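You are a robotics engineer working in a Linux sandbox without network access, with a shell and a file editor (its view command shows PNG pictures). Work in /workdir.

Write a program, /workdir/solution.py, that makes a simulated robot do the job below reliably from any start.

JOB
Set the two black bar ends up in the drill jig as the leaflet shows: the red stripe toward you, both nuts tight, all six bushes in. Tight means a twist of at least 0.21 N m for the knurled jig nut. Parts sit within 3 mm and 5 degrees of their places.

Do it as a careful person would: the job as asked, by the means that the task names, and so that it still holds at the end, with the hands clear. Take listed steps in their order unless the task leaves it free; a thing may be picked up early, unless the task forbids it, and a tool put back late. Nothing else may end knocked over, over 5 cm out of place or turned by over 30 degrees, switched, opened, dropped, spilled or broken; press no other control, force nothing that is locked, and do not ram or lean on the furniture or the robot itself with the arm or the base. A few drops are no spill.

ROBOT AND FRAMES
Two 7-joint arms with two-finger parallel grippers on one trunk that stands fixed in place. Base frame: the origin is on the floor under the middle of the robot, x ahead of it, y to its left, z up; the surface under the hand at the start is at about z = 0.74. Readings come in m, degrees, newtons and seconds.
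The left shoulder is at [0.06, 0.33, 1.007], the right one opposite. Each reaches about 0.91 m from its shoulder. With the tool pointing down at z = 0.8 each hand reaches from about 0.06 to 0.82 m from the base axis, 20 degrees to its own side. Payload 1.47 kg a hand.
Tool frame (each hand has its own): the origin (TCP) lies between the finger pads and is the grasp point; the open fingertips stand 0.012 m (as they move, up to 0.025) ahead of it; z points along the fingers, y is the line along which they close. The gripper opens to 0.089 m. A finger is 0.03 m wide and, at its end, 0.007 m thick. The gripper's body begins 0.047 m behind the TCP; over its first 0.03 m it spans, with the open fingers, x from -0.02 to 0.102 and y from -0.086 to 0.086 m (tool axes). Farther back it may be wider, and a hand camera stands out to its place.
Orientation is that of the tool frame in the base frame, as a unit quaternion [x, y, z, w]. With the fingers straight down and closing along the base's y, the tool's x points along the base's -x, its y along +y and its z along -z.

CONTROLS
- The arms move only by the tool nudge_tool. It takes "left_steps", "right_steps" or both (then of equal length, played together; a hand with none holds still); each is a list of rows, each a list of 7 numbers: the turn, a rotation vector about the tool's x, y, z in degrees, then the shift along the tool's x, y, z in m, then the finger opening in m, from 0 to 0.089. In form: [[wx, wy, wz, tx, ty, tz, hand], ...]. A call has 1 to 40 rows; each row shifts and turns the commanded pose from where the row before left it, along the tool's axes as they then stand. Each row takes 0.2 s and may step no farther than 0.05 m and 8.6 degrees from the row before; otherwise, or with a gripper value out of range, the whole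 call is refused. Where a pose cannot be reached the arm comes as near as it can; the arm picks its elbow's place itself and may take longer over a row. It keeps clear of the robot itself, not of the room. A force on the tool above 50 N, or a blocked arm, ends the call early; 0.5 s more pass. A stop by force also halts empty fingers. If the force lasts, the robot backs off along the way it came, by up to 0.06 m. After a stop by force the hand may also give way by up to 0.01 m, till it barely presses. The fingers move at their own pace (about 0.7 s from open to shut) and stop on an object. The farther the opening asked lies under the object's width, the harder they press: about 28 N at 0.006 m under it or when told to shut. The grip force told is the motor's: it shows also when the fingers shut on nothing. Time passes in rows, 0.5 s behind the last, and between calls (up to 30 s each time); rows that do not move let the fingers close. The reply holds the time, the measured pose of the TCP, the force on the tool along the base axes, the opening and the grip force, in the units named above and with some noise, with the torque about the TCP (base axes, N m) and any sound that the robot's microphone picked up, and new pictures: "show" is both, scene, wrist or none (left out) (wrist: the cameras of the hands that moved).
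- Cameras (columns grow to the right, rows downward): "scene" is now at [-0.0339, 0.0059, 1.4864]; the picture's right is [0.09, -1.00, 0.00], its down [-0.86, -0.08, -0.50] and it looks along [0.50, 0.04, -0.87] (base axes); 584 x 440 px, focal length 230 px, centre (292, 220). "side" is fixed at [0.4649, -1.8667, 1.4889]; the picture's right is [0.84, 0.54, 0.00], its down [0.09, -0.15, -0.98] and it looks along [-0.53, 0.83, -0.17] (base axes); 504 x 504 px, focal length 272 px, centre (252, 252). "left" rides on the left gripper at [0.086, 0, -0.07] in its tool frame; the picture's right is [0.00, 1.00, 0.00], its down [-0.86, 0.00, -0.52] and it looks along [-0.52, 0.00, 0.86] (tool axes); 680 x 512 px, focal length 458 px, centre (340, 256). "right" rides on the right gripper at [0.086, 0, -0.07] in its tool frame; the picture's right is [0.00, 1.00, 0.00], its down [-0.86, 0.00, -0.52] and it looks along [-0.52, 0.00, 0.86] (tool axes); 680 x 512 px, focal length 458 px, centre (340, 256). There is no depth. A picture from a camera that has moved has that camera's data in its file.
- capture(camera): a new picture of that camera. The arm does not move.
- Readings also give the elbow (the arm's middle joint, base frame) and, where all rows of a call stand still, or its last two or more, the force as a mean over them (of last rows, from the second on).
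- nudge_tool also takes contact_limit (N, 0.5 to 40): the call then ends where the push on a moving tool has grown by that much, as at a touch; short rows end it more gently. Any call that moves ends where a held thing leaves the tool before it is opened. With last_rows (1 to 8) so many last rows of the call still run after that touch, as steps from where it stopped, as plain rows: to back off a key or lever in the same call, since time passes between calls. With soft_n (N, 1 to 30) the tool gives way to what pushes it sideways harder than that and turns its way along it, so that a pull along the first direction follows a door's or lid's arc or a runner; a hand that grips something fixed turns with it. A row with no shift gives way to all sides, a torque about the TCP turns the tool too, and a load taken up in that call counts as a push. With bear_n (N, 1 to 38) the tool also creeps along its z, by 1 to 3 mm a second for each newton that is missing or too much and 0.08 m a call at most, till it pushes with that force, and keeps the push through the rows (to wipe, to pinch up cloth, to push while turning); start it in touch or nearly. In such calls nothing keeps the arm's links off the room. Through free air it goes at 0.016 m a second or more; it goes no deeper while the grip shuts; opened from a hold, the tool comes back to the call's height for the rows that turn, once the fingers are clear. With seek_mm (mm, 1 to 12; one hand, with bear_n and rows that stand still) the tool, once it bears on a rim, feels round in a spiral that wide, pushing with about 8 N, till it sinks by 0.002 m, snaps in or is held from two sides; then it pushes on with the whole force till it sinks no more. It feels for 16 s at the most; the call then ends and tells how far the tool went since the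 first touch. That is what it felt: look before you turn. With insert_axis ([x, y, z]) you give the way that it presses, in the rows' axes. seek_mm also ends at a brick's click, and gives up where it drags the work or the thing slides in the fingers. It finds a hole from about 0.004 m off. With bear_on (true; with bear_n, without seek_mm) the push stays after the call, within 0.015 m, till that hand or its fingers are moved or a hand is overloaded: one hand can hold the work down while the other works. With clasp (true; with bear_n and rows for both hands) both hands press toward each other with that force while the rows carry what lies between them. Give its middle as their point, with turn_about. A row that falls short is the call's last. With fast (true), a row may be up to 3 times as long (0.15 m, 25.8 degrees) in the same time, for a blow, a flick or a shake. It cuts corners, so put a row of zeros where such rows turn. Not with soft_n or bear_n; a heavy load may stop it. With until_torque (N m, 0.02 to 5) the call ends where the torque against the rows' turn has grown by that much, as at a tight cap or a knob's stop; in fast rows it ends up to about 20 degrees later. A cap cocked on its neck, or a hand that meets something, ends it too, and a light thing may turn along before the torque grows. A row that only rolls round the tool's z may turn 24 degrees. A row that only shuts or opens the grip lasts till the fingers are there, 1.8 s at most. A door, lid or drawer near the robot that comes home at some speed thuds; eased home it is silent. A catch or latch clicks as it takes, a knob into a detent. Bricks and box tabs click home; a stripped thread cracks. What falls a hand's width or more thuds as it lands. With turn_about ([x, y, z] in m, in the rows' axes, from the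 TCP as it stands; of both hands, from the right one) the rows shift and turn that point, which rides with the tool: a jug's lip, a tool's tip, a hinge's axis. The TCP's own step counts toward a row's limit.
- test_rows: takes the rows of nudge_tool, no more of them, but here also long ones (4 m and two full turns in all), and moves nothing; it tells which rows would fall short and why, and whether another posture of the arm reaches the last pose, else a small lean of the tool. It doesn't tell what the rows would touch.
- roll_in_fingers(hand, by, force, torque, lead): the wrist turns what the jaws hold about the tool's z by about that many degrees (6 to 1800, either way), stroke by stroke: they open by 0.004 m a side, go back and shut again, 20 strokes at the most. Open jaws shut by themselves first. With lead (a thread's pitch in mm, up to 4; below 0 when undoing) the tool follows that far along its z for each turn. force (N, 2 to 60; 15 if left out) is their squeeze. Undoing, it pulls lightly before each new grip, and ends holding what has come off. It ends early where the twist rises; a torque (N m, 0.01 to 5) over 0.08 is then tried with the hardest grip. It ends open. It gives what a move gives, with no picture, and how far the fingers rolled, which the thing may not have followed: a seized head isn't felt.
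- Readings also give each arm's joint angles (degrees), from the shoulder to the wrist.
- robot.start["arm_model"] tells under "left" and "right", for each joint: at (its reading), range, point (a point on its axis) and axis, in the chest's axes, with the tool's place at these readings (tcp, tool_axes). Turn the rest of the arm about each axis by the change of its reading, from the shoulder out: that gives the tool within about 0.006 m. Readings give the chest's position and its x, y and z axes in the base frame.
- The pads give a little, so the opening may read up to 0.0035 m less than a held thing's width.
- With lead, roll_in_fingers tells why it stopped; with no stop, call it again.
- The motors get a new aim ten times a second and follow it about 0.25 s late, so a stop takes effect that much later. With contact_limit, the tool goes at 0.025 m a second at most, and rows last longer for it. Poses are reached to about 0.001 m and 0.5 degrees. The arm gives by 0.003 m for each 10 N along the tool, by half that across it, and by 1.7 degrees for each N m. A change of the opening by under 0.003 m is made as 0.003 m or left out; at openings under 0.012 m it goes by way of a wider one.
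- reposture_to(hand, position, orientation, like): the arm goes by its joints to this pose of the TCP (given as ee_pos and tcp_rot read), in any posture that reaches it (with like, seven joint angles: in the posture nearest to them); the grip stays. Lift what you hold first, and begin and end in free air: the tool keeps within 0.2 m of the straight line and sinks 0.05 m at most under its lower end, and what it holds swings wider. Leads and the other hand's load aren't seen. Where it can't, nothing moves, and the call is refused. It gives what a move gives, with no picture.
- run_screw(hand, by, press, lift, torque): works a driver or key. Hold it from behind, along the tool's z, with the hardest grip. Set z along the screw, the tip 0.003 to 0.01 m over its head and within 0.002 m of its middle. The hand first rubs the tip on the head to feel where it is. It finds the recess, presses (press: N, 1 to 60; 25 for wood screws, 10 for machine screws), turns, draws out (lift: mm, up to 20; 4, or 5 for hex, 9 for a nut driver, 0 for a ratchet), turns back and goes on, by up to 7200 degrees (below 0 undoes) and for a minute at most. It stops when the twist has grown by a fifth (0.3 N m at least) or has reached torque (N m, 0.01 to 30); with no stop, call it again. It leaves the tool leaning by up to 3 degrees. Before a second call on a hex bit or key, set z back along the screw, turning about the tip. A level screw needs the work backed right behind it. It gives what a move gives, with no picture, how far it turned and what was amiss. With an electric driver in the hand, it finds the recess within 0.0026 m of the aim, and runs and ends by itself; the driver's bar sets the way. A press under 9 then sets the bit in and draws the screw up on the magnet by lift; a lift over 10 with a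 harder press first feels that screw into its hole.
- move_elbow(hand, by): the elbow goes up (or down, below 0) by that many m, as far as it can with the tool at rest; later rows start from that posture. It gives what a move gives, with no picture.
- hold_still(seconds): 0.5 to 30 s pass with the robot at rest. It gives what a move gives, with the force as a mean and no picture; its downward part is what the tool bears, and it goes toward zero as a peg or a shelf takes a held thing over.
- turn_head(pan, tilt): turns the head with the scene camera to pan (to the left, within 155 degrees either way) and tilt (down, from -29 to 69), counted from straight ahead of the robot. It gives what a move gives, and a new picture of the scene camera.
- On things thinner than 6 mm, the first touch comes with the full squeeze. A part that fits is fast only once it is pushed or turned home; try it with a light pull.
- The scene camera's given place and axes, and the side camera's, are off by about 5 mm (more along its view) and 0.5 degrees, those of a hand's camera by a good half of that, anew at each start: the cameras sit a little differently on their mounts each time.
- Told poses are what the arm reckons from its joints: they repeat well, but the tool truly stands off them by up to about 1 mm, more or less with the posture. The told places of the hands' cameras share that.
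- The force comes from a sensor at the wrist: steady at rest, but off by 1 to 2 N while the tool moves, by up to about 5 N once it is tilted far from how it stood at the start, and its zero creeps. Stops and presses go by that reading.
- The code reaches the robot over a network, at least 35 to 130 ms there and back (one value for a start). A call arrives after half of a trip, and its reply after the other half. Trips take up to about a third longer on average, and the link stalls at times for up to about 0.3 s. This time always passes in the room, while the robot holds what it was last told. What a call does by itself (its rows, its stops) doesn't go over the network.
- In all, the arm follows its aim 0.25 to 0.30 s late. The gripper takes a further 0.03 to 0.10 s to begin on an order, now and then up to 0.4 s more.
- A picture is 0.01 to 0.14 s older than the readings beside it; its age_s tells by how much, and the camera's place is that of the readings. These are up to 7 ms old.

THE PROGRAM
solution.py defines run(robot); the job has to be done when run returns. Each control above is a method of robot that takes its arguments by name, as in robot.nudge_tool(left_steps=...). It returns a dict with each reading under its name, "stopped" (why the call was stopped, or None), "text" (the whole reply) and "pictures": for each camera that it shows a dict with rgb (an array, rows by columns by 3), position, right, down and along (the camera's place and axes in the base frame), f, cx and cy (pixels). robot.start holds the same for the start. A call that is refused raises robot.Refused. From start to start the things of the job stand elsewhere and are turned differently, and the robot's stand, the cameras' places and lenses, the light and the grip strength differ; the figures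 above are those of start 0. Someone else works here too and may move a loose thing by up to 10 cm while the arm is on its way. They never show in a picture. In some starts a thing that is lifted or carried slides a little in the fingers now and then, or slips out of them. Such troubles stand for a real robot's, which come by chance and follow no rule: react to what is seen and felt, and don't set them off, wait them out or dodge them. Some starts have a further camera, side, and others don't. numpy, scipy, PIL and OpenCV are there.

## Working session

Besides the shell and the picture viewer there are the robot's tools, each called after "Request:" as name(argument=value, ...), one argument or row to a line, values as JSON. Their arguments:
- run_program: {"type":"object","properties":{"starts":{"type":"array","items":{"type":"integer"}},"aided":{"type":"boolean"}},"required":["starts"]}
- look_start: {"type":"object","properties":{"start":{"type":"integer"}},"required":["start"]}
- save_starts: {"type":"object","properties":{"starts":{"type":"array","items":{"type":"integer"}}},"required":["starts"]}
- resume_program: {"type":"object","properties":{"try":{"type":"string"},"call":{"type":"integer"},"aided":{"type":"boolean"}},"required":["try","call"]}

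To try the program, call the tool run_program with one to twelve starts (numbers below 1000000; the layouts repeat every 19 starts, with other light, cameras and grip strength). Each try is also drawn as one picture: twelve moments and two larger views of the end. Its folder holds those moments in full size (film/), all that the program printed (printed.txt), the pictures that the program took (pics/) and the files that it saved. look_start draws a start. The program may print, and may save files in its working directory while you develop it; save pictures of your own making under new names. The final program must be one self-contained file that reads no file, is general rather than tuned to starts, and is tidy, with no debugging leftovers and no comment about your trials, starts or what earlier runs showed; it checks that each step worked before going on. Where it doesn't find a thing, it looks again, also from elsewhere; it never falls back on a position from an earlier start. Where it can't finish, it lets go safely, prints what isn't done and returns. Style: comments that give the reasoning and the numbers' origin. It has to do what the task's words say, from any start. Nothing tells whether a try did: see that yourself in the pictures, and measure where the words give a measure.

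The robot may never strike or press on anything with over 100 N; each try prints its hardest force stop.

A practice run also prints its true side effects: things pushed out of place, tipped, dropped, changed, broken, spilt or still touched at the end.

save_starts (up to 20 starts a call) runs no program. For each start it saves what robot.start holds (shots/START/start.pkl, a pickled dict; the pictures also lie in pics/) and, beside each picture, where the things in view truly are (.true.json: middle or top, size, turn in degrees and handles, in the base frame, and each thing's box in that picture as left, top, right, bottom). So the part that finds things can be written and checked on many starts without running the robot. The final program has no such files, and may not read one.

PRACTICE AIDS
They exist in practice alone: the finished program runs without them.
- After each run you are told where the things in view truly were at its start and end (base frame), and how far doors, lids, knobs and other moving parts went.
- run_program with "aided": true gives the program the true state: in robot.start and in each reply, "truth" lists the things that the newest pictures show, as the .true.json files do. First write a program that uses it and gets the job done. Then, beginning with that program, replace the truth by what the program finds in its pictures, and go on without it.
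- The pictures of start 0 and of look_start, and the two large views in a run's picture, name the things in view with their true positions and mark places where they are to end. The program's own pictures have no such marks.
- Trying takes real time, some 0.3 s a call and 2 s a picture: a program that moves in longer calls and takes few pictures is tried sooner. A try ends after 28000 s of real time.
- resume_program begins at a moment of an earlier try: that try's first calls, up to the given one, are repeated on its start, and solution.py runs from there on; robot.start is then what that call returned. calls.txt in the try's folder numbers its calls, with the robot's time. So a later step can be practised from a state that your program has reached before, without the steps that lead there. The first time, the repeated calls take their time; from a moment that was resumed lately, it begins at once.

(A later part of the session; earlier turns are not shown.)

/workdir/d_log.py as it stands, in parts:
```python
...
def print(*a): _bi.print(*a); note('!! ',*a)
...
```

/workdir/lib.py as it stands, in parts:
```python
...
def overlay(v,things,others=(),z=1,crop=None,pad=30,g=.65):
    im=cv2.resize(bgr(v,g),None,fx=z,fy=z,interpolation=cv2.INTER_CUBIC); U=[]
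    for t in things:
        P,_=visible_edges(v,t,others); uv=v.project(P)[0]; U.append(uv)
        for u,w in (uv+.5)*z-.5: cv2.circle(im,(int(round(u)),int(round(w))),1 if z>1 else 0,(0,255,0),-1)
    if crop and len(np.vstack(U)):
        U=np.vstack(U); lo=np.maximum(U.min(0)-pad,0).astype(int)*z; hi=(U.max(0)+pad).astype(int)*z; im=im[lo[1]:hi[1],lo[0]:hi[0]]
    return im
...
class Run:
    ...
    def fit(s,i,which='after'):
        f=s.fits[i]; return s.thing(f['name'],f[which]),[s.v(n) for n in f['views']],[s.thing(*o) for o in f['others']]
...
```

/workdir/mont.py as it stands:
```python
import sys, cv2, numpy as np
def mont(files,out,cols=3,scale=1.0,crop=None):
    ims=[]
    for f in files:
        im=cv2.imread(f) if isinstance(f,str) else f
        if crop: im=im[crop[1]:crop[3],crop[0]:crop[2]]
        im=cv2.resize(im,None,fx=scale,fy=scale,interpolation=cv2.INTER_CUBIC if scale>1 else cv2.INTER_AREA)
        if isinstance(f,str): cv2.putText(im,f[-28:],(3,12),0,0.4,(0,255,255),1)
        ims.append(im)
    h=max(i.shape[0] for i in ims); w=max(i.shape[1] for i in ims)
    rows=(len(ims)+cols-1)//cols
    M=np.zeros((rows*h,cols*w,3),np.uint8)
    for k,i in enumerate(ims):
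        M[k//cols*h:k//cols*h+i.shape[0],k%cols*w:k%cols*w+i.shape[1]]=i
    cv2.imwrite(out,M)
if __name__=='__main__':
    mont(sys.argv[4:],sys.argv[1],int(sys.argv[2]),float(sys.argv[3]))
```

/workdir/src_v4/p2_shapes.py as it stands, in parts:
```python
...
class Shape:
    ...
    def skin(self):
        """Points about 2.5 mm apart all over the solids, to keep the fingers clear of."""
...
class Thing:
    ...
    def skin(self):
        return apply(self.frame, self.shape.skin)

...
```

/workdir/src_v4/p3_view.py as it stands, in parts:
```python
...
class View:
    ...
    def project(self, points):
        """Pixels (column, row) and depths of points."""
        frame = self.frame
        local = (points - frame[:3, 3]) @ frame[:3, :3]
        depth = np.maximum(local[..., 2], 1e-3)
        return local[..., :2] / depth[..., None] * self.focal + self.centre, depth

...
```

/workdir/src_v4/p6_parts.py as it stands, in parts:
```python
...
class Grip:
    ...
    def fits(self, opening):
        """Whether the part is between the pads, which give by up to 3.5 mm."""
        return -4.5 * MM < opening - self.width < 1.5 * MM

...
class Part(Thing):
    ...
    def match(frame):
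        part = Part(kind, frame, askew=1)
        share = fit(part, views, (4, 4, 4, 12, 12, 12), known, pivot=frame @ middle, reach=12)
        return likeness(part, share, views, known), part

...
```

```bash
cd /workdir && grep -E "DROP|puzzled|stock|!!|== (move_aside|put_down|reach_for|insert)|seen|home|mouth|confirm|see_hold|f[0-9]+ reach_for" runs/017_start30/log.txt | awk '/DROP.*bar end/{f=1} f{print; n++} n>50{exit}' | cut -c1-330
```

```text
== DROP put in the right bar end [538. -53. 880.]
!!  Trying to put in the right bar end: the bar end has left the fingers.
   puzzled bar end 0.38 [539. -76. 767.] [0.16 0.05 0.99]
   stock [('bridge plate', [421, 103, 740]), ('sleeve', [648, 197, 740]), ('sleeve', [664, -20, 740]), ('nut', [406, -158, 740]), ('nut', [515, -123, 740]), ('bar end', [586, -92, 743])]
== reach_for bar end[586.  -91.7 742.7]
  f686 reach_for bar end v[81] share 0.70 moved [ 0.95  1.37  0.23  0.81 -0.35  0.83]
  f687 reach_for bar end v[81] share 0.74 moved [ 0.04 -0.03  0.06 -0.   -0.   -0.  ]
  f688 reach_for bar end v[81, 82] share 0.67 moved [ 0.09  0.1  -0.48  0.15 -0.07  0.13]
  f689 reach_for bar end v[82] share 0.66 moved [ 0.06 -0.08 -0.07  0.    0.   -0.  ]
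== insert
  f690 see_hold bar end v[83] share 0.69 moved [-0.22  0.09 -0.13  0.36  0.67  0.94]
  f691 see_hold bar end v[83] share 0.46 moved [-0.13  0.01 -0.8  -0.02  2.69  1.03]
  f692 see_hold bar end v[83] share 0.26 moved [ 0.05 -0.07 -1.18  0.   -0.72  0.45]
  f693 see_hold bar end v[83] share 0.40 moved [ 0.18  0.23  0.65  0.06 -3.24  0.61]
  f694 see_hold bar end v[83] share 0.72 moved [-0.25  0.08 -0.1   0.41 -5.22  0.93]
  f695 see_hold bar end v[83] share 0.57 moved [-0.16  0.12 -1.13  0.33 -0.25  0.36]
  f696 see_hold bar end v[83] share 0.27 moved [ 0.53 -0.14 -0.03 -0.15 -0.6   1.14]
  f697 see_hold bar end v[83] share 0.29 moved [ 0.2  -0.14 -0.44 -0.19 -2.66  0.31]
  f698 see_hold bar end v[83] share 0.54 moved [ 0.2   0.18 -0.29  0.24  5.09  0.76]
  f699 see_hold bar end v[83] share 0.24 moved [ 0.28 -0.04 -0.73  0.11  0.33  0.14]
  f700 see_hold bar end v[83] share 0.34 moved [ 0.41 -0.04 -0.71  0.17 -0.85 -0.24]
  f701 see_hold bar end v[83] share 0.45 moved [ 0.32  0.27 -0.07  0.22  0.    0.37]
  f702 see_hold bar end v[83] share 0.32 moved [ 0.08 -0.2   0.42 -0.09 -0.96 -0.34]
  f703 see_hold bar end v[83] share 0.45 moved [ 0.01  0.14  0.    0.23 -3.06 -0.  ]
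  f704 see_hold bar end v[83] share 0.33 moved [-0.3   0.43 -1.15  0.12 -3.65  0.12]
  f705 see_hold bar end v[83] share 0.30 moved [-0.29 -0.22 -0.84 -0.25 -4.5  -0.28]
  f706 see_hold bar end v[83] share 0.33 moved [ 0.26  0.1  -0.11  0.16  0.96 -0.34]
  f707 see_hold bar end v[83] share 0.35 moved [-0.11  0.08 -1.5   0.03 -1.06 -0.74]
  f708 see_hold bar end v[83] share 0.35 moved [ 0.33 -0.27 -0.55 -0.06  0.61 -0.64]
  f709 see_hold bar end v[83] share 0.41 moved [0.23 0.28 0.13 0.16 5.13 0.26]
   mouth -4.97 [ 0.3  0.5 -0.7]
   home -0.77 [-2.1 -0.9  5.6]
  f711 confirm bar end v[84] share 0.67 moved [ 0.39  0.1  -0.46  1.37  1.16  0.14]
  f712 confirm bar end v[84] share 0.42 moved [-0.21 -0.41  0.26 -0.57  2.06  0.  ]
  f713 confirm bar end v[84] share 0.33 moved [-0.11 -0.32  0.4  -0.05  0.83  0.52]
  f714 confirm bar end v[84] share 0.27 moved [ 0.37 -0.23 -1.7  -0.08 -3.11  0.99]
  f715 confirm bar end v[84] share 0.33 moved [ 0.57 -0.29 -1.75 -0.48 -0.01  0.96]
   seen 0.67 [ 0.39  0.1  -0.46] [1.4 1.2 0.1]
== reach_for sleeve[648.4 197.  739.8]
  f716 reach_for sleeve v[85] share 0.81 moved [-0.42  1.9   0.25 -0.   -0.   -0.  ]
  f717 reach_for sleeve v[85] share 0.82 moved [-0.03 -0.    0.07 -0.    0.    0.  ]
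  f718 reach_for sleeve v[85, 86] share 0.83 moved [-0.03 -0.19  0.27  0.   -0.    0.  ]
  f719 reach_for sleeve v[86] share 0.83 moved [-0.05  0.06  0.06 -0.   -0.    0.  ]
!!  Trying to put in the left sleeve: the sleeve has left the fingers.
   puzzled sleeve 0.75 [664. -19. 760.] [-0.  0.  1.]
   puzzled sleeve 0.8 [672. 180. 751.] [-0.93  0.36  0.01]
   stock [('bridge plate', [421, 103, 740]), ('nut', [515, -123, 740]), ('nut', [406, -158, 740]), ('sleeve', [664, -19, 741]), ('sleeve', [687, 168, 751], [-0.93, 0.36, 0.01])]
== move_aside sleeve[686.8 168.  750.5]
== reach_for sleeve[686.8 168.  750.5]
  f907 reach_for sleeve v[99] share 0.74 moved [0.59 0.83 0.5  0.29 0.36 0.56]
  f908 reach_for sleeve v[99] share 0.74 moved [-0.06  0.   -0.01 -0.   -0.    0.  ]
```

View /workdir/runs/017_start30/film.png

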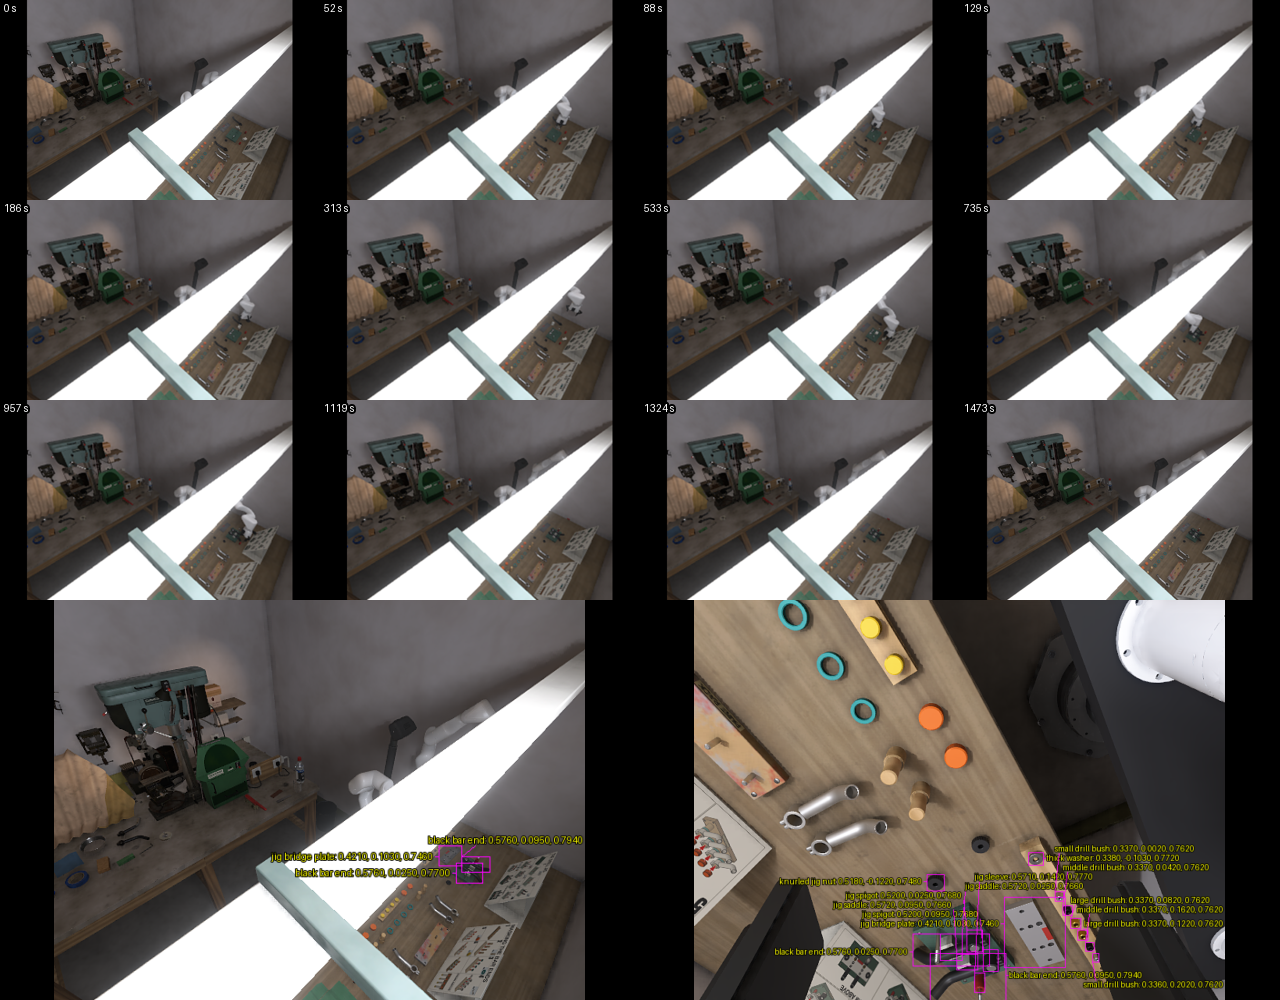

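```bash
cd /workdir && export OPENBLAS_NUM_THREADS=1; cat > t14.py <<'EOF'
from lib import *
# show the close views of each puzzle_out:  t14.py run [indices]
def puzzles(r):
    out=[]; 
    for i,f in enumerate(r.fits):
        if f['who']=='match':
            if not out or out[-1][0]!=f['views']: out.append((f['views'],f['name'],[]))
            out[-1][2].append(i)
    return out
if __name__=='__main__':
    r=Run(sys.argv[1]); P=puzzles(r)
    if len(sys.argv)<3:
        for k,(V,n,I) in enumerate(P): b=max(I,key=lambda i:r.fits[i]['share']); print(k,n,V,round(r.fits[b]['share'],2),(r.fits[b]['after'][:3,3]*1e3).round(),r.fits[b]['after'][2,:3].round(2))
    ims=[]
    for k in sys.argv[2:]:
        V,n,I=P[int(k)]; b=max(I,key=lambda i:r.fits[i]['share']); t,views,O=r.fit(b)
        for v in views:
            c=v.project(t.skin.mean(0))[0].astype(int); im=overlay(v,[t],O,2); h=190 if n in('bar end','bridge plate') else 80
            im=cv2.copyMakeBorder(im,600,600,600,600,0)[600+2*(c[1]-h):600+2*(c[1]+h),600+2*(c[0]-h):600+2*(c[0]+h)]
            ims.append(cv2.resize(im,(320,320),interpolation=cv2.INTER_AREA))
        while len(ims)%4: ims.append(np.zeros((320,320,3),np.uint8))
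    if ims: cv2.imwrite('v/p.png',np.vstack([np.hstack(ims[i:i+4]) for i in range(0,len(ims),4)]))
EOF
python3 t14.py 017_start30; python3 t14.py 017_start23
```

```text
0 saddle [24, 25, 26, 27] 0.79 [546. 258. 762.] [0. 1. 0.]
1 saddle [28, 29, 30, 31] 0.8 [680.  88. 740.] [0. 0. 1.]
2 saddle [41, 42, 43, 44] 0.86 [680.  88. 741.] [-0.    0.01  1.  ]
3 saddle [45, 46, 47, 48] 0.73 [460. 240. 762.] [0. 1. 0.]
4 bar end [77, 78, 79, 80] 0.59 [586. -92. 743.] [0.16 0.05 0.99]
5 sleeve [91, 92, 93, 94] 0.77 [664. -19. 741.] [-0.  0.  1.]
6 sleeve [95, 96, 97, 98] 0.81 [687. 168. 751.] [-0.93  0.36  0.01]
7 sleeve [111, 112, 113, 114] 0.77 [664. -19. 741.] [-0.  0.  1.]
8 sleeve [115, 116, 117, 118] 0.58 [400.  96. 729.] [-0.89  0.22  0.41]
9 sleeve [127, 128, 129, 130] 0.57 [397.  83. 744.] [-0.02  0.98 -0.19]
10 sleeve [123, 124, 125, 126] 0.77 [572. 492. 743.] [-0.19  0.97  0.16]
11 sleeve [138, 139, 140, 141] 0.4 [397.  90. 740.] [-0.69 -0.7   0.18]
12 sleeve [150, 151, 152, 153] 0.72 [397.  84. 740.] [-0.65 -0.76 -0.02]
13 sleeve [154, 155, 156, 157] 0.78 [571. 492. 744.] [-0.74 -0.66  0.16]
14 sleeve [158, 159, 160, 161] 0.74 [573. 491. 740.] [-0.94 -0.32  0.06]
15 sleeve [169, 170, 171, 172] 0.69 [398.  87. 738.] [-0.71 -0.7   0.09]
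0 saddle [24, 25, 26, 27] 0.94 [567.   8. 740.] [ 0. -0.  1.]
1 saddle [28, 29, 30, 31] 0.89 [539. 155. 755.] [-1.    0.01 -0.  ]
2 saddle [49, 50, 51, 52] 0.88 [610. -31. 768.] [ 0. -0. -1.]
3 bar end [79, 80, 81, 82] 0.75 [424.   1. 757.] [-0.06 -1.    0.07]
4 bar end [90, 91, 92, 93] 0.79 [425.   1. 757.] [-0.06 -1.    0.07]
5 bar end [102, 103, 104, 105] 0.78 [424.   1. 757.] [-0.06 -1.    0.07]
6 bar end [110, 111, 112, 113] 0.78 [424.   1. 756.] [-0.06 -1.    0.07]
7 bar end [118, 119, 120, 121] 0.78 [424.   1. 757.] [-0.06 -1.    0.07]
8 bar end [129, 130, 131, 132] 0.79 [424.   1. 757.] [-0.06 -1.    0.07]
```

```bash
cd /workdir && export OPENBLAS_NUM_THREADS=1; python3 t14.py 017_start30 4 9 10 && cp v/p.png v/p1.png; python3 t14.py 017_start23 3; python3 -c "
import cv2,numpy as np
cv2.imwrite('v/p.png',np.vstack([cv2.imread('v/p1.png'),cv2.imread('v/p.png')]))"; grep -E "puzzled|!!|== (move_aside|put_down|reach_for)" runs/017_start30/log.txt | tail -28 | cut -c1-150
```

```text
== reach_for sleeve[560. 220. 740.]
!!  Trying to put in the left sleeve: the sleeve has left the fingers.
   puzzled sleeve 0.75 [664. -19. 760.] [-0.  0.  1.]
   puzzled sleeve 0.27 [399. 110. 752.] [-0.99 -0.01  0.13]
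== reach_for sleeve[664.2 -18.7 741. ]
!!  Trying to put in the right sleeve: none is to be seen.
   puzzled sleeve 0.27 [398. 100. 751.] [0.51 0.86 0.08]
   puzzled sleeve 0.76 [590. 489. 753.] [-0.9   0.41  0.16]
== move_aside sleeve[571.7 491.1 749.7]
== reach_for sleeve[571.7 491.1 749.7]
!!  Trying to put in the right sleeve: the fingers met something over the sleeve.
   puzzled sleeve 0.2 [398. 106. 754.] [-0.54 -0.81  0.22]
!!  Trying to put in the right sleeve: none is to be seen.
   puzzled sleeve 0.39 [398. 100. 750.] [ 0.65 -0.76  0.02]
== move_aside sleeve[399.7 119.3 749.9]
!!  Trying to put in the right sleeve: no hand can take the sleeve.
   puzzled sleeve 0.77 [590. 490. 753.] [-0.74 -0.66  0.16]
== move_aside sleeve[571.4 491.7 749.7]
== reach_for sleeve[571.4 491.7 749.7]
!!  Trying to put in the right sleeve: the fingers met something over the sleeve.
   puzzled sleeve 0.68 [591. 490. 753.] [-0.88 -0.45  0.16]
== move_aside sleeve[572.  491.5 749.7]
== reach_for sleeve[572.  491.5 749.7]
!!  Trying to put in the right sleeve: the fingers met something over the sleeve.
   puzzled sleeve 0.34 [399. 105. 751.] [-0.71 -0.7   0.09]
== move_aside sleeve[397.9  86.6 749.8]
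!!  Trying to put in the right sleeve: no hand can take the sleeve.
!!  Giving up, since there is no way to put in the right sleeve.  Not done: put in the right sleeve; put in the bridge plate; put in the left washer; Traceback (most recent call last):
  File "/workdir/t14.py", line 20, in <module>
    ims.append(cv2.resize(im,(320,320),interpolation=cv2.INTER_AREA))
               ~~~~~~~~~~^^^^^^^^^^^^^^^^^^^^^^^^^^^^^^^^^^^^^^^^^^^
cv2.error: OpenCV(4.12.0) /io/opencv/modules/imgproc/src/resize.cpp:4208: error: (-215:Assertion failed) !ssize.empty() in function 'resize'

[ WARN:0@0.008] global loadsave.cpp:275 findDecoder imread_('v/p1.png'): can't open/read file: check file path/integrity
Traceback (most recent call last):
  File "<string>", line 3, in <module>
    cv2.imwrite('v/p.png',np.vstack([cv2.imread('v/p1.png'),cv2.imread('v/p.png')]))
                          ~~~~~~~~~^^^^^^^^^^^^^^^^^^^^^^^^^^^^^^^^^^^^^^^^^^^^^^^^
ValueError: all the input arrays must have same number of dimensions, but the array at index 0 has 2 dimension(s) and the array at index 1 has 3 dimension(s)
```

View /workdir/v/p.png

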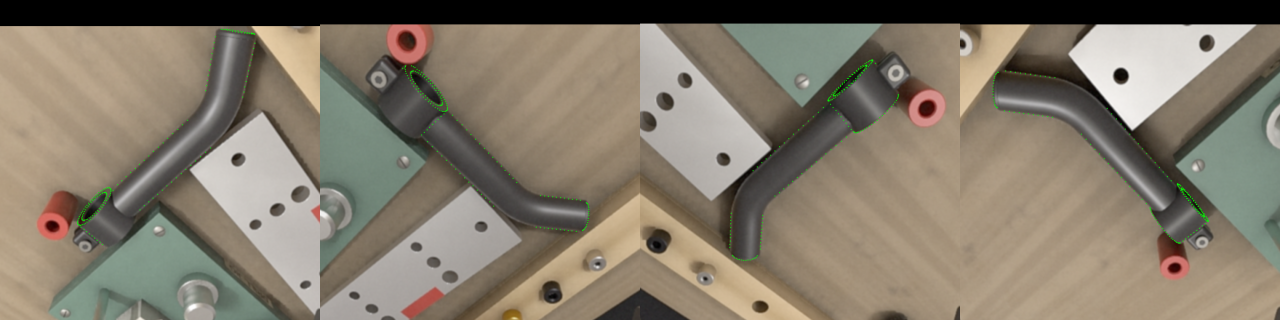

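```bash
cd /workdir && export OPENBLAS_NUM_THREADS=1; sed -i 's/c=v.project(t.skin.mean(0))\[0\].astype(int);/c=np.clip(v.project(t.skin.mean(0))[0].astype(int),0,(679,511));/' t14.py; python3 t14.py 017_start30 4 12 13
```

```text
(no output)
```

View /workdir/v/p.png

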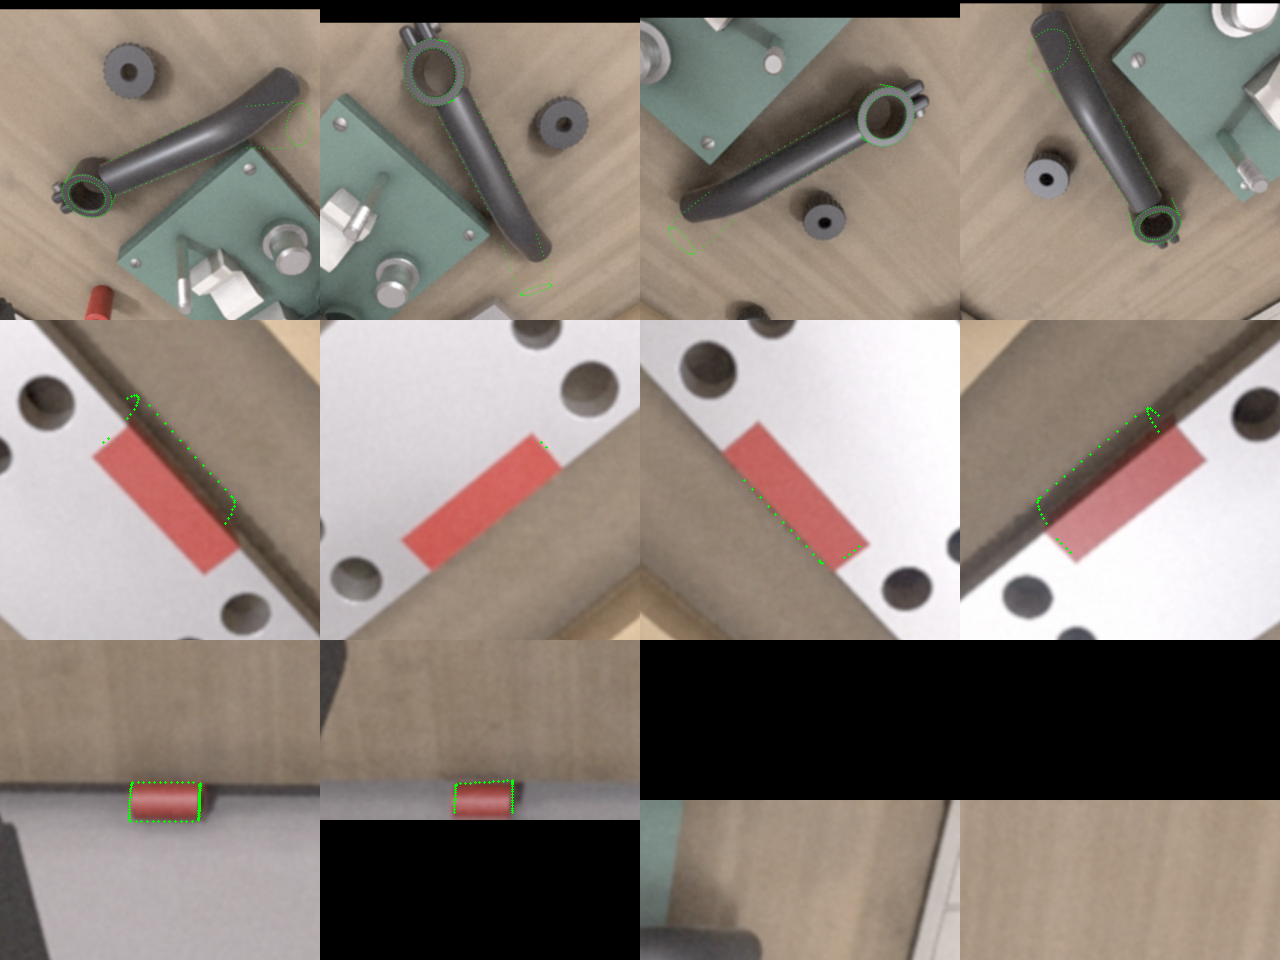

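```bash
cd /workdir && export OPENBLAS_NUM_THREADS=1; for s in 19 21 22 25 27 28 29; do echo "#### $s"; grep -E "DROP|puzzled|!!|== (move_aside)" runs/017_start$s/log.txt | sed 's/Trying to put in the//; s/put in the//; s/ has left the fingers/ OUT/' | uniq | cut -c1-100 | head -34; done
```

```text
#### 19
== DROP  left spigot [300. 152. 859.]
!!   left spigot: the spigot OUT.
   puzzled spigot 0.18 [ 489. -235.  755.] [-0.94 -0.29 -0.16]
   puzzled spigot 0.64 [278. 157. 763.] [0.33 0.64 0.69]
== move_aside spigot[297.5 154.9 744.3]
== move_aside bridge plate[350.7 140.1 740.3]
== DROP  left bar end [428. 177. 881.]
!!   left bar end: the bar end OUT.
   puzzled bar end 0.67 [ 422. -117.  756.] [-0.03  0.02  1.  ]
   puzzled bar end 0.68 [375. 190. 767.] [-0.34  0.74  0.58]
== move_aside bar end[424.6 164.8 775.4]
== move_aside bar end[320.  120.  756.3]
== DROP  right sleeve [472. 156. 869.]
!!   right sleeve: the sleeve OUT.
   puzzled sleeve 0.22 [562. 464. 756.] [-0.63 -0.68  0.39]
   puzzled sleeve 0.23 [474. 193. 773.] [ 0.1  -0.16  0.98]
!!   right sleeve: none is to be seen.
   puzzled sleeve 0.2 [561. 459. 751.] [-0.6  -0.8   0.07]
   puzzled sleeve 0.23 [474. 191. 772.] [0.19 0.13 0.97]
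!!   right sleeve: none is to be seen.
   puzzled sleeve 0.2 [559. 465. 756.] [0.81 0.43 0.39]
   puzzled sleeve 0.23 [468. 186. 760.] [ 0.65 -0.03  0.76]
!!   right sleeve: none is to be seen.
   puzzled sleeve 0.19 [562. 461. 756.] [0.07 0.92 0.38]
   puzzled sleeve 0.23 [467. 186. 761.] [ 0.55 -0.28  0.79]
!!   right sleeve: none is to be seen.
   puzzled sleeve 0.25 [464. 187. 759.] [-0.75  0.2   0.63]
   puzzled sleeve 0.22 [562. 460. 750.] [ 0.8  -0.59  0.02]
!!   right sleeve: none is to be seen.
   puzzled sleeve 0.24 [556. 462. 751.] [-0.88  0.46  0.08]
   puzzled sleeve 0.18 [473. 172. 789.] [ 0.47 -0.81  0.34]
!!   right sleeve: none is to be seen.
!!  Giving up, since there is no way to  right sleeve.  Not done: put in the right sleeve; put in th
#### 21
== DROP  right spigot [340.  51. 856.]
!!   right spigot: the spigot OUT.
   puzzled spigot 0.2 [ 598. -185.  755.] [-0.94 -0.31 -0.16]
   puzzled spigot 0.19 [ 595. -183.  755.] [-0.99 -0.08 -0.06]
   puzzled spigot 0.17 [ 597. -183.  755.] [-0.99 -0.11 -0.09]
   puzzled spigot 0.17 [ 594. -182.  758.] [-0.87 -0.25  0.42]
   puzzled spigot 0.08 [397. 100. 755.] [ 0.73  0.69 -0.04]
!!   right spigot: none is to be seen.
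   puzzled spigot 0.19 [ 597. -186.  756.] [-0.93 -0.31 -0.2 ]
   puzzled spigot 0.18 [ 594. -251.  755.] [-0.98  0.   -0.19]
   puzzled spigot 0.18 [ 592. -184.  757.] [-0.7  -0.62 -0.35]
   puzzled spigot 0.17 [ 595. -184.  755.] [-0.64 -0.73 -0.23]
   puzzled spigot 0.07 [400. 100. 755.] [-0.25  0.95 -0.17]
!!   right spigot: none is to be seen.
   puzzled spigot 0.11 [ 641. -180.  762.] [ 0.58 -0.48  0.66]
   puzzled spigot 0.17 [ 602. -181.  756.] [-1.   -0.06  0.06]
   puzzled spigot 0.18 [ 587. -182.  757.] [-0.97 -0.18  0.18]
!!   right spigot: none is to be seen.
   puzzled spigot 0.21 [ 598. -183.  755.] [-0.99  0.11 -0.02]
   puzzled spigot 0.19 [ 593. -184.  755.] [-0.98  0.   -0.18]
   puzzled spigot 0.17 [ 592. -184.  756.] [-0.88 -0.44 -0.19]
   puzzled spigot 0.17 [ 601. -182.  762.] [-0.73 -0.06  0.68]
   puzzled spigot 0.04 [432.  81. 761.] [-0.61  0.49 -0.62]
!!   right spigot: none is to be seen.
   puzzled spigot 0.19 [ 597. -246.  757.] [-0.92 -0.27 -0.3 ]
   puzzled spigot 0.2 [ 599. -185.  755.] [-0.97 -0.14 -0.17]
   puzzled spigot 0.19 [ 590. -184.  755.] [-0.84 -0.52 -0.17]
   puzzled spigot 0.09 [396.  95. 763.] [ 0.32 -0.22 -0.92]
!!   right spigot: none is to be seen.
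   puzzled spigot 0.2 [ 596. -185.  755.] [-0.98  0.01 -0.2 ]
   puzzled spigot 0.19 [ 593. -183.  755.] [-1.   -0.08  0.05]
   puzzled spigot 0.17 [ 594. -247.  756.] [-0.97  0.01 -0.24]
   puzzled spigot 0.16 [ 594. -180.  755.] [-1.    0.04  0.02]
   puzzled spigot 0.07 [399. 100. 755.] [-0.39  0.9  -0.17]
#### 22
== DROP  right sleeve [465. -27. 866.]
!!   right sleeve: the sleeve OUT.
   puzzled sleeve 0.83 [ 377. -115.  760.] [-0.  0.  1.]
== DROP  left nut [570. 247. 880.]
!!   left nut: the nut OUT.
   puzzled nut 0.67 [ 427. -122.  749.] [0.01 0.01 1.  ]
   puzzled nut 0.57 [573. 286. 749.] [0.02 0.   1.  ]
== DROP  right small bush [420.  37. 873.]
!!   right small bush: the small bush OUT.
   puzzled small bush 0.57 [365.  35. 746.] [-0.98 -0.19  0.03]
== move_aside small bush[352.1  33.3 746.1]
!!   right small bush: no hand can take the small bush.
   puzzled small bush 0.47 [365.  35. 746.] [-0.96  0.29  0.06]
== move_aside small bush[352.3  33.2 745.6]
!!   right small bush: no hand can take the small bush.
   puzzled small bush 0.56 [365.  34. 747.] [ 0.02 -1.    0.03]
== move_aside small bush[352.   33.2 746.5]
== move_aside small bush[500. -40. 746.]
== DROP  left large bush [333. 131. 872.]
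!!   left large bush: the large bush OUT.
   puzzled large bush 0.69 [364. 122. 748.] [-0.67 -0.74  0.02]
== move_aside large bush[351.3 119.2 747.9]
!!   left large bush: no hand can take the large bush.
   puzzled large bush 0.68 [364. 122. 749.] [-0.92 -0.38  0.04]
   puzzled large bush 0.69 [317.  78. 764.] [-0.01 -0.    1.  ]
== move_aside large bush[351.3 119.2 748.1]
!!   left large bush: no hand can take the large bush.
   puzzled large bush 0.7 [364. 122. 749.] [-0.96 -0.28  0.02]
== move_aside large bush[351.3 119.2 748.2]
!!   left large bush: no hand can take the large bush.
   puzzled large bush 0.71 [364. 122. 748.] [-0.73 -0.68  0.02]
   puzzled large bush 0.64 [317.  78. 764.] [ 0.01 -0.02  1.  ]
== move_aside large bush[351.2 119.2 748. ]
!!   left large bush: no hand can take the large bush.
#### 25
== move_aside nut[666.   67.8 741.1]
== DROP  right bar end [543. -44. 880.]
!!   right bar end: the bar end OUT.
   puzzled bar end 0.67 [ 504. -138.  755.] [-0.06 -1.    0.07]
== move_aside bar end[ 559.1 -145.8  756.7]
== move_aside bar end[600.  260.  756.3]
== DROP  left sleeve [563. 178. 864.]
!!   left sleeve: the sleeve OUT.
   puzzled sleeve 0.83 [ 333. -256.  760.] [0. 0. 1.]
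   puzzled sleeve 0.29 [424.  39. 750.] [-0.91  0.41  0.01]
   puzzled sleeve 0.79 [498. 472. 750.] [ 0.99 -0.12  0.  ]
== move_aside sleeve[512.2 484.4 749.9]
== DROP  right sleeve [ 489. -115.  866.]
!!   right sleeve: the sleeve OUT.
   puzzled sleeve 0.78 [ 570. -202.  750.] [-0.98  0.19  0.01]
== move_aside sleeve[ 581.4 -216.5  750.2]
== DROP  left nut [593. 151. 881.]
!!   left nut: the nut OUT.
   puzzled nut 0.66 [652. -65. 749.] [ 0. -0.  1.]
   puzzled nut 0.47 [702. 266. 756.] [-1.   -0.05 -0.  ]
== move_aside nut[699.7 274.3 756.2]
== move_aside nut[440.   40.  754.7]
!!   left nut: the nut isn't where it was.
   puzzled nut 0.65 [652. -66. 750.] [-0. -0.  1.]
   puzzled nut 0.45 [433.   2. 756.] [-0.8 -0.6 -0. ]
== move_aside nut[440.9   2.  756.1]
!!   right nut: the nut isn't to be seen in its place.
   puzzled nut 0.39 [572. -22. 829.] [0.01 0.   1.  ]
#### 27
== DROP  right spigot [350. -17. 858.]
!!   right spigot: the spigot OUT.
   puzzled spigot 0.18 [ 594. -249.  755.] [-0.97  0.22 -0.07]
   puzzled spigot 0.16 [ 592. -250.  757.] [-0.96 -0.03  0.29]
   puzzled spigot 0.22 [ 596. -186.  756.] [-0.98  0.   -0.22]
   puzzled spigot 0.05 [ 608. -445.  763.] [ 0.27  0.76 -0.59]
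   puzzled spigot 0.12 [424. 112. 756.] [-0.68  0.67 -0.31]
!!   right spigot: none is to be seen.
   puzzled spigot 0.16 [ 598. -251.  755.] [-0.94  0.35  0.  ]
   puzzled spigot 0.16 [ 592. -249.  755.] [-0.91  0.4  -0.15]
   puzzled spigot 0.3 [739.  68. 755.] [-0.98 -0.2  -0.09]
== move_aside spigot[744.4  41.8 757.2]
!!   right spigot: the fingers met something beside the spigot.
   puzzled spigot 0.08 [ 729. -410.  755.] [-0.99 -0.16 -0.01]
   puzzled spigot 0.15 [ 594. -251.  758.] [-0.89 -0.17 -0.41]
   puzzled spigot 0.18 [ 595. -187.  756.] [-0.81  0.59  0.03]
   puzzled spigot 0.21 [ 597. -185.  755.] [-0.99 -0.08 -0.11]
   puzzled spigot 0.06 [431. 107. 763.] [ 0.29  0.42 -0.86]
!!   right spigot: none is to be seen.
   puzzled spigot 0.18 [ 597. -185.  755.] [-0.97  0.01 -0.23]
   puzzled spigot 0.15 [ 597. -185.  755.] [-1.    0.06 -0.06]
   puzzled spigot 0.12 [424. 113. 758.] [ 0.71  0.56 -0.44]
!!   right spigot: none is to be seen.
   puzzled spigot 0.15 [ 593. -186.  755.] [-0.98  0.   -0.19]
   puzzled spigot 0.07 [ 611. -453.  759.] [ 0.14 -0.86 -0.49]
   puzzled spigot 0.17 [ 595. -185.  755.] [-0.92 -0.38 -0.05]
   puzzled spigot 0.15 [ 594. -248.  755.] [-0.98 -0.05 -0.2 ]
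   puzzled spigot 0.04 [444. 120. 777.] [ 0.55 -0.31  0.78]
!!   right spigot: none is to be seen.
   puzzled spigot 0.17 [ 594. -186.  755.] [-0.97 -0.   -0.24]
   puzzled spigot 0.06 [ 608. -463.  758.] [-0.77 -0.49 -0.42]
   puzzled spigot 0.18 [ 595. -184.  756.] [-0.91 -0.42  0.07]
   puzzled spigot 0.15 [ 591. -186.  755.] [-0.98  0.   -0.21]
   puzzled spigot 0.04 [445. 143. 767.] [-0.65  0.27 -0.71]
#### 28
== DROP  right spigot [430.  37. 861.]
!!   right spigot: the spigot OUT.
   puzzled spigot 0.6 [329.  -2. 755.] [-0.98 -0.05 -0.2 ]
== move_aside spigot[329.2  23.8 760.7]
== move_aside spigot[640.  200.  759.8]
!!   right spigot: the spigot isn't where it was.
   puzzled spigot 0.63 [627. 226. 755.] [-0.6   0.78 -0.2 ]
== move_aside spigot[622.2 200.6 760.3]
== DROP  right middle bush [418.  54. 872.]
!!   right middle bush: the middle bush OUT.
   puzzled middle bush 0.51 [401.  24. 747.] [-0.94  0.33 -0.01]
== move_aside middle bush[407.1  35.3 747.6]
== move_aside middle bush[380. 120. 747.]
#### 29
== DROP  right saddle [527.  79. 875.]
!!   right saddle: the saddle OUT.
   puzzled saddle 0.76 [617. 151. 756.] [-1.  0.  0.]
== move_aside saddle[614.6 138.8 755.6]
== DROP  bridge plate [519. 131. 885.]
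!!   bridge plate: the bridge plate OUT.
!!   bridge plate: none is to be seen.
   puzzled bridge plate 0.07 [525. 121. 784.] [-0.02  0.15  0.99]
!!   bridge plate: none is to be seen.
!!  Giving up, since there is no way to  bridge plate.  Not done: put in the bridge plate; put in th
```

```bash
cd /workdir && export OPENBLAS_NUM_THREADS=1; cat > t15.py <<'EOF'
import glob,re,sys,numpy as np,collections
for b in sys.argv[1:]:
    S=collections.defaultdict(list)
    for f in glob.glob(f'runs/{b}_start*/log.txt'):
        last=None
        for l in open(f):
            m=re.match(r'  f\d+ (\w+) ([a-z ]+) v(\[.*?\]) share ([\d.]+)',l)
            if m and m[1] in('confirm','see_hold','reach_for','see_base'):
                key=(m[1],m[2],m[3]); q=float(m[4])
                if key==last and m[1]!='reach_for': S[key[:2]][-1]=max(S[key[:2]][-1],q)
                elif m[1]!='reach_for' or ',' not in m[3]: S[key[:2]].append(q)
                last=key
    print(b)
    for who in('reach_for','see_hold','see_base','confirm'):
        print(' ',who,'; '.join('%s %s'%(k[1][:6],' '.join('%d'%(100*x) for x in np.percentile(v,[0,10,50]))) for k,v in sorted(S.items()) if k[0]==who))
EOF
python3 t15.py 016 017;  grep -E "DROP|puzzled|!!|== (move_aside|reach_for nut|insert|carry_out)|seen|roll_|reach_for nut" runs/017_start20/log.txt | awk '/carry_out put in the left nut/{f=1} /small bush/{exit} f{print}' | cut -c1-230
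```

```text
016
  reach_for bar en 64 66 75; bridge 86 89 96; large  72 75 82; middle 65 72 80; nut 46 56 74; saddle 78 82 91; sleeve 66 68 79; small  64 69 83; spigot 59 73 83; washer 72 78 86
  see_hold bar en 56 58 69; bridge 73 73 81; large  82 84 88; middle 71 72 76; nut 60 61 70; saddle 81 83 88; sleeve 83 84 90; small  76 82 95; spigot 82 90 100; washer 75 81 83
  see_base bridge 81 83 89; jig 64 85 93
  confirm bar en 51 58 65; bridge 91 91 93; large  69 71 78; middle 53 53 58; nut 52 56 66; saddle 85 91 93; sleeve 76 76 89; small  73 76 84; spigot 71 74 80; washer 81 81 84
017
  reach_for bar en 45 56 77; bridge 82 88 95; large  18 72 83; middle 61 74 83; nut 9 41 61; saddle 17 79 94; sleeve 65 74 82; small  40 59 83; spigot 27 72 83; washer 69 73 82
  see_hold bar en 47 55 73; bridge 77 78 80; large  81 87 92; middle 74 77 86; nut 48 55 59; saddle 76 79 88; sleeve 79 80 83; small  76 79 91; spigot 72 81 92; washer 81 81 87
  see_base bridge 79 84 91; jig 75 86 92
  confirm bar en 55 62 68; bridge 91 91 93; large  69 76 82; middle 57 61 72; nut 28 48 56; saddle 85 89 94; sleeve 67 75 81; small  83 84 89; spigot 68 72 83; washer 75 79 82
== carry_out put in the left nut
== reach_for nut[537.2 276.1 740.6]
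  f1290 reach_for nut v[147] share 0.32 moved [-1.39  1.09 -0.04 -0.    0.   -0.  ]
  f1291 reach_for nut v[147] share 0.32 moved [ 0.07 -0.05  0.03  0.   -0.    0.  ]
  f1292 reach_for nut v[147, 148] share 0.31 moved [-0.   -0.71  0.15  0.   -0.    0.  ]
  f1293 reach_for nut v[148] share 0.29 moved [ 0.   -0.1   0.01 -0.    0.    0.  ]
!!  Trying to put in the left nut: the nut isn't where it was.
== reach_for nut[536.6 276.3 740.8]
  f1303 reach_for nut v[153] share 0.40 moved [-0.56  2.24  0.06 -0.   -0.    0.  ]
  f1304 reach_for nut v[153] share 0.39 moved [-0.02  0.02  0.01  0.   -0.   -0.  ]
  f1305 reach_for nut v[153, 154] share 0.32 moved [ 0.04  0.09 -0.03 -0.    0.    0.  ]
  f1306 reach_for nut v[154] share 0.27 moved [-0.13  0.05 -0.1  -0.   -0.   -0.  ]
!!  Trying to put in the left nut: the nut isn't where it was.
   puzzled nut 0.62 [ 302. -189.  749.] [-0.    0.01  1.  ]
   puzzled nut 0.63 [535. 278. 753.] [-0.48  0.56  0.67]
== move_aside nut[530.4 282.6 747.4]
== reach_for nut[530.4 282.6 747.4]
  f1492 reach_for nut v[170] share 0.64 moved [ 0.19  0.38  0.12  0.09  0.03 -0.68]
  f1493 reach_for nut v[170] share 0.63 moved [-0.01  0.    0.01  0.    0.    0.  ]
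  f1494 reach_for nut v[170, 171] share 0.64 moved [-0.07  0.01  0.35  0.05  0.29  0.21]
  f1495 reach_for nut v[171] share 0.68 moved [ 0.01 -0.02  0.02 -0.   -0.    0.  ]
== reach_for nut[460. -60. 740.]
  f1516 reach_for nut v[173] share 0.65 moved [-0.71  1.53  0.08  0.   -0.   -0.  ]
  f1517 reach_for nut v[173] share 0.66 moved [-0.   -0.    0.02 -0.   -0.   -0.  ]
  f1518 reach_for nut v[173, 174] share 0.54 moved [-0.05 -0.06 -0.07 -0.   -0.   -0.  ]
  f1519 reach_for nut v[174] share 0.43 moved [-0.12  0.05  0.06 -0.    0.    0.  ]
== insert
== DROP put in the left nut [463. 108. 880.]
!!  Trying to put in the left nut: the nut has left the fingers.
   puzzled nut 0.65 [ 302. -189.  749.] [-0.01  0.01  1.  ]
   puzzled nut 0.52 [404. 268. 753.] [-0.67  0.34  0.66]
== move_aside nut[397.9 268.6 747.4]
== reach_for nut[397.9 268.6 747.4]
  f1704 reach_for nut v[191] share 0.66 moved [ 0.46 -0.04 -0.43 -0.04 -0.96 -2.01]
  f1705 reach_for nut v[191] share 0.59 moved [-0.09 -0.02 -0.04  0.   -0.    0.  ]
  f1706 reach_for nut v[191, 192] share 0.53 moved [ 0.17 -0.05  0.08 -0.11 -1.19 -0.14]
  f1707 reach_for nut v[192] share 0.46 moved [ 0.08 -0.    0.03 -0.   -0.   -0.  ]
== reach_for nut[460. -60. 740.]
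  f1728 reach_for nut v[194] share 0.74 moved [ 2.76  0.79  0.16 -0.    0.    0.  ]
  f1729 reach_for nut v[194] share 0.74 moved [-0.02 -0.    0.05 -0.   -0.   -0.  ]
  f1730 reach_for nut v[194, 195] share 0.68 moved [ 0.02  0.02  0.29  0.   -0.    0.  ]
  f1731 reach_for nut v[195] share 0.62 moved [ 0.1   0.01 -0.06 -0.    0.   -0.  ]
== insert
   seen 0.57 [ 0.07 -0.01  7.86] [0.1 0.3 0. ]
== carry_out put in the right nut
== reach_for nut[ 302.  -189.3  740.6]
  f1758 reach_for nut v[198] share 0.68 moved [-0.47 -0.1  -0.63  0.03  0.19  0.02]
  f1759 reach_for nut v[198] share 0.70 moved [ 0.02 -0.01 -0.07  0.   -0.    0.  ]
  f1760 reach_for nut v[198, 199] share 0.53 moved [-0.05  0.06 -0.22  0.33 -0.04 -0.  ]
  f1761 reach_for nut v[199] share 0.43 moved [-0.04  0.02  0.03 -0.   -0.   -0.  ]
== insert
   seen 0.61 [-0.27  0.27  7.6 ] [ 0.2  0.9 -0. ]
== carry_out tighten the left nut
== reach_for nut[472.2 192.  819.6]
  f1788 reach_for nut v[202] share 0.67 moved [-0.23 -0.05 -0.15  0.   -0.    0.  ]
  f1789 reach_for nut v[202] share 0.68 moved [ 0.02  0.   -0.05 -0.    0.    0.  ]
  f1790 reach_for nut v[202, 203] share 0.59 moved [-0.2  -0.02 -0.44  0.   -0.   -0.  ]
  f1791 reach_for nut v[203] share 0.48 moved [ 0.05 -0.04 -0.09  0.    0.    0.  ]
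   c814 l roll_ {'by': 1800, 'force': 20, 'torque': 0.3, 'lead': 1.25} t1936 [472.2 191.7 846. ] F [-0.1  0.3  0.1] w44.8 q3 12  {'hardest press of base, trunk or arm so far': '54 N', 'stops so far': 3, 'fingers rolled': 1090.0, '
   c815 l roll_ {'by': 1800, 'force': 20, 'torque': 0.3, 'lead': 1.25} t1997 [472.1 192.2 842.4] F [0.1 0.1 0.3] w44.8 q3 15  {'hardest press of base, trunk or arm so far': '54 N', 'stops so far': 3, 'fingers rolled': 900.0, 'stro
   c816 l roll_ {'by': 1800, 'force': 20, 'torque': 0.3, 'lead': 1.25} t2022 [472.2 192.3 841.9] F [-0.1  0.1  0.4] w45.2 q3 12 STOP the twist at the wrist rose to the torque asked for {'hardest press of base, trunk or arm so far'
   seen 0.59 [-0.27  0.07  0.35] [ 0.6 -1.  -0. ]
== carry_out tighten the right nut
== reach_for nut[472.6  27.8 819.6]
  f1797 reach_for nut v[205] share 0.63 moved [-0.27  0.14 -0.02  0.    0.    0.  ]
  f1798 reach_for nut v[205] share 0.64 moved [ 0.01  0.01 -0.01  0.    0.    0.  ]
  f1799 reach_for nut v[205, 206] share 0.58 moved [-0.03  0.02  0.22 -0.    0.    0.  ]
  f1800 reach_for nut v[206] share 0.50 moved [ 0.06  0.   -0.   -0.    0.    0.  ]
   c829 l roll_ {'by': 1800, 'force': 20, 'torque': 0.3, 'lead': 1.25} t2101 [471.9  28.1 847. ] F [ 0.1 -0.1  0.2] w44.8 q3 32  {'hardest press of base, trunk or arm so far': '54 N', 'stops so far': 3, 'fingers rolled': 960.0, 's
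   c830 l roll_ {'by': 1800, 'force': 20, 'torque': 0.3, 'lead': 1.25} t2161 [472.1  27.7 842.9] F [-0.1  0.   0.6] w44.8 q3 44  {'hardest press of base, trunk or arm so far': '54 N', 'stops so far': 3, 'fingers rolled': 930.0, 's
   c831 l roll_ {'by': 1800, 'force': 20, 'torque': 0.3, 'lead': 1.25} t2195 [472.2  28.2 842.9] F [ 0.  -0.3  0.5] w44.4 q3 22 STOP the twist at the wrist rose to the torque asked for {'hardest press of base, trunk or arm so far'
   seen 0.54 [-0.39  0.09  0.58] [1.4 0.3 0. ]
== carry_out tighten the left nut
== reach_for nut[471.9 191.7 812. ]
  f1806 reach_for nut v[208] share 0.58 moved [-0.02  0.39 -0.15 -0.   -0.   -0.  ]
  f1807 reach_for nut v[208] share 0.56 moved [ 0.02  0.   -0.04 -0.    0.   -0.  ]
  f1808 reach_for nut v[208, 209] share 0.56 moved [-0.09  0.34  0.01 -0.   -0.   -0.  ]
  f1809 reach_for nut v[209] share 0.50 moved [ 0.07  0.   -0.04  0.    0.   -0.  ]
   c844 l roll_ {'by': 1800, 'force': 20, 'torque': 0.3, 'lead': 1.25} t2226 [471.8 192.7 841.3] F [-0.1 -0.1  0.7] w44.0 q3 14 STOP the twist at the wrist rose to the torque asked for {'hardest press of base, trunk or arm so far'
   seen 0.53 [-0.79 -0.11  3.76] [-0.4 -1.9  0. ]
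!!  Trying to tighten the left nut: the nut stands 4 mm too high.
== reach_for nut[472.3 191.9 815.8]
  f1821 reach_for nut v[216] share 0.56 moved [ 0.24  0.37 -2.8  -0.91 -0.62 -0.02]
  f1822 reach_for nut v[216] share 0.56 moved [ 0.03 -0.   -0.09  0.   -0.   -0.  ]
  f1823 reach_for nut v[216, 217] share 0.62 moved [-0.06 -0.38 -0.56 -0.19  0.13  0.  ]
  f1824 reach_for nut v[217] share 0.66 moved [ 0.05 -0.04 -0.04  0.    0.   -0.  ]
   c868 l roll_ {'by': 1800, 'force': 20, 'torque': 0.3, 'lead': 1.25} t2276 [472.2 191.6 843.6] F [-0.1 -0.2  0.6] w44.8 q3 -5 STOP the twist at the wrist rose to the torque asked for {'hardest press of base, trunk or arm so far'
   seen 0.64 [-0.13  0.04  0.46] [-0.1  0.   0. ]
```

```bash
cd /workdir && export OPENBLAS_NUM_THREADS=1; python3 t14.py 017_start20 | grep nut; python3 t14.py 017_start25 | grep nut; cat > t16.py <<'EOF'
from t14 import *
ims=[]
for run,k in ((sys.argv[1],int(sys.argv[2])),(sys.argv[3],int(sys.argv[4]))):
    r=Run(run); V,n,I=puzzles(r)[k]; b=max(I,key=lambda i:r.fits[i]['share']); t,views,O=r.fit(b)
    for v in views:
        c=np.clip(v.project(t.skin.mean(0))[0].astype(int),45,(630,460)); im=overlay(v,[t],O,4,g=.55)
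        ims.append(im[4*(c[1]-45):4*(c[1]+45),4*(c[0]-45):4*(c[0]+45)])
cv2.imwrite('v/p.png',np.vstack([np.hstack(ims[i:i+4]) for i in range(0,len(ims),4)]))
EOF
```

```text
9 nut [162, 163, 164, 165] 0.72 [ 302. -189.  741.] [-0.    0.01  1.  ]
10 nut [166, 167, 168, 169] 0.68 [530. 283. 747.] [-0.48  0.56  0.67]
11 nut [183, 184, 185, 186] 0.75 [ 302. -189.  741.] [-0.01  0.01  1.  ]
12 nut [187, 188, 189, 190] 0.56 [398. 269. 747.] [-0.57  0.49  0.66]
5 nut [114, 115, 116, 117] 0.75 [652. -66. 741.] [ 0. -0.  1.]
6 nut [118, 119, 120, 121] 0.61 [700. 274. 756.] [-1.   -0.05 -0.  ]
7 nut [133, 134, 135, 136] 0.74 [652. -66. 741.] [-0. -0.  1.]
8 nut [137, 138, 139, 140] 0.59 [441.   2. 756.] [-0.8 -0.6 -0. ]
9 nut [157, 158, 159, 160] 0.53 [572. -22. 820.] [0.01 0.   1.  ]
```

```bash
cd /workdir && export OPENBLAS_NUM_THREADS=1; python3 t16.py 017_start20 10 017_start25 6
```

```text
(no output)
```

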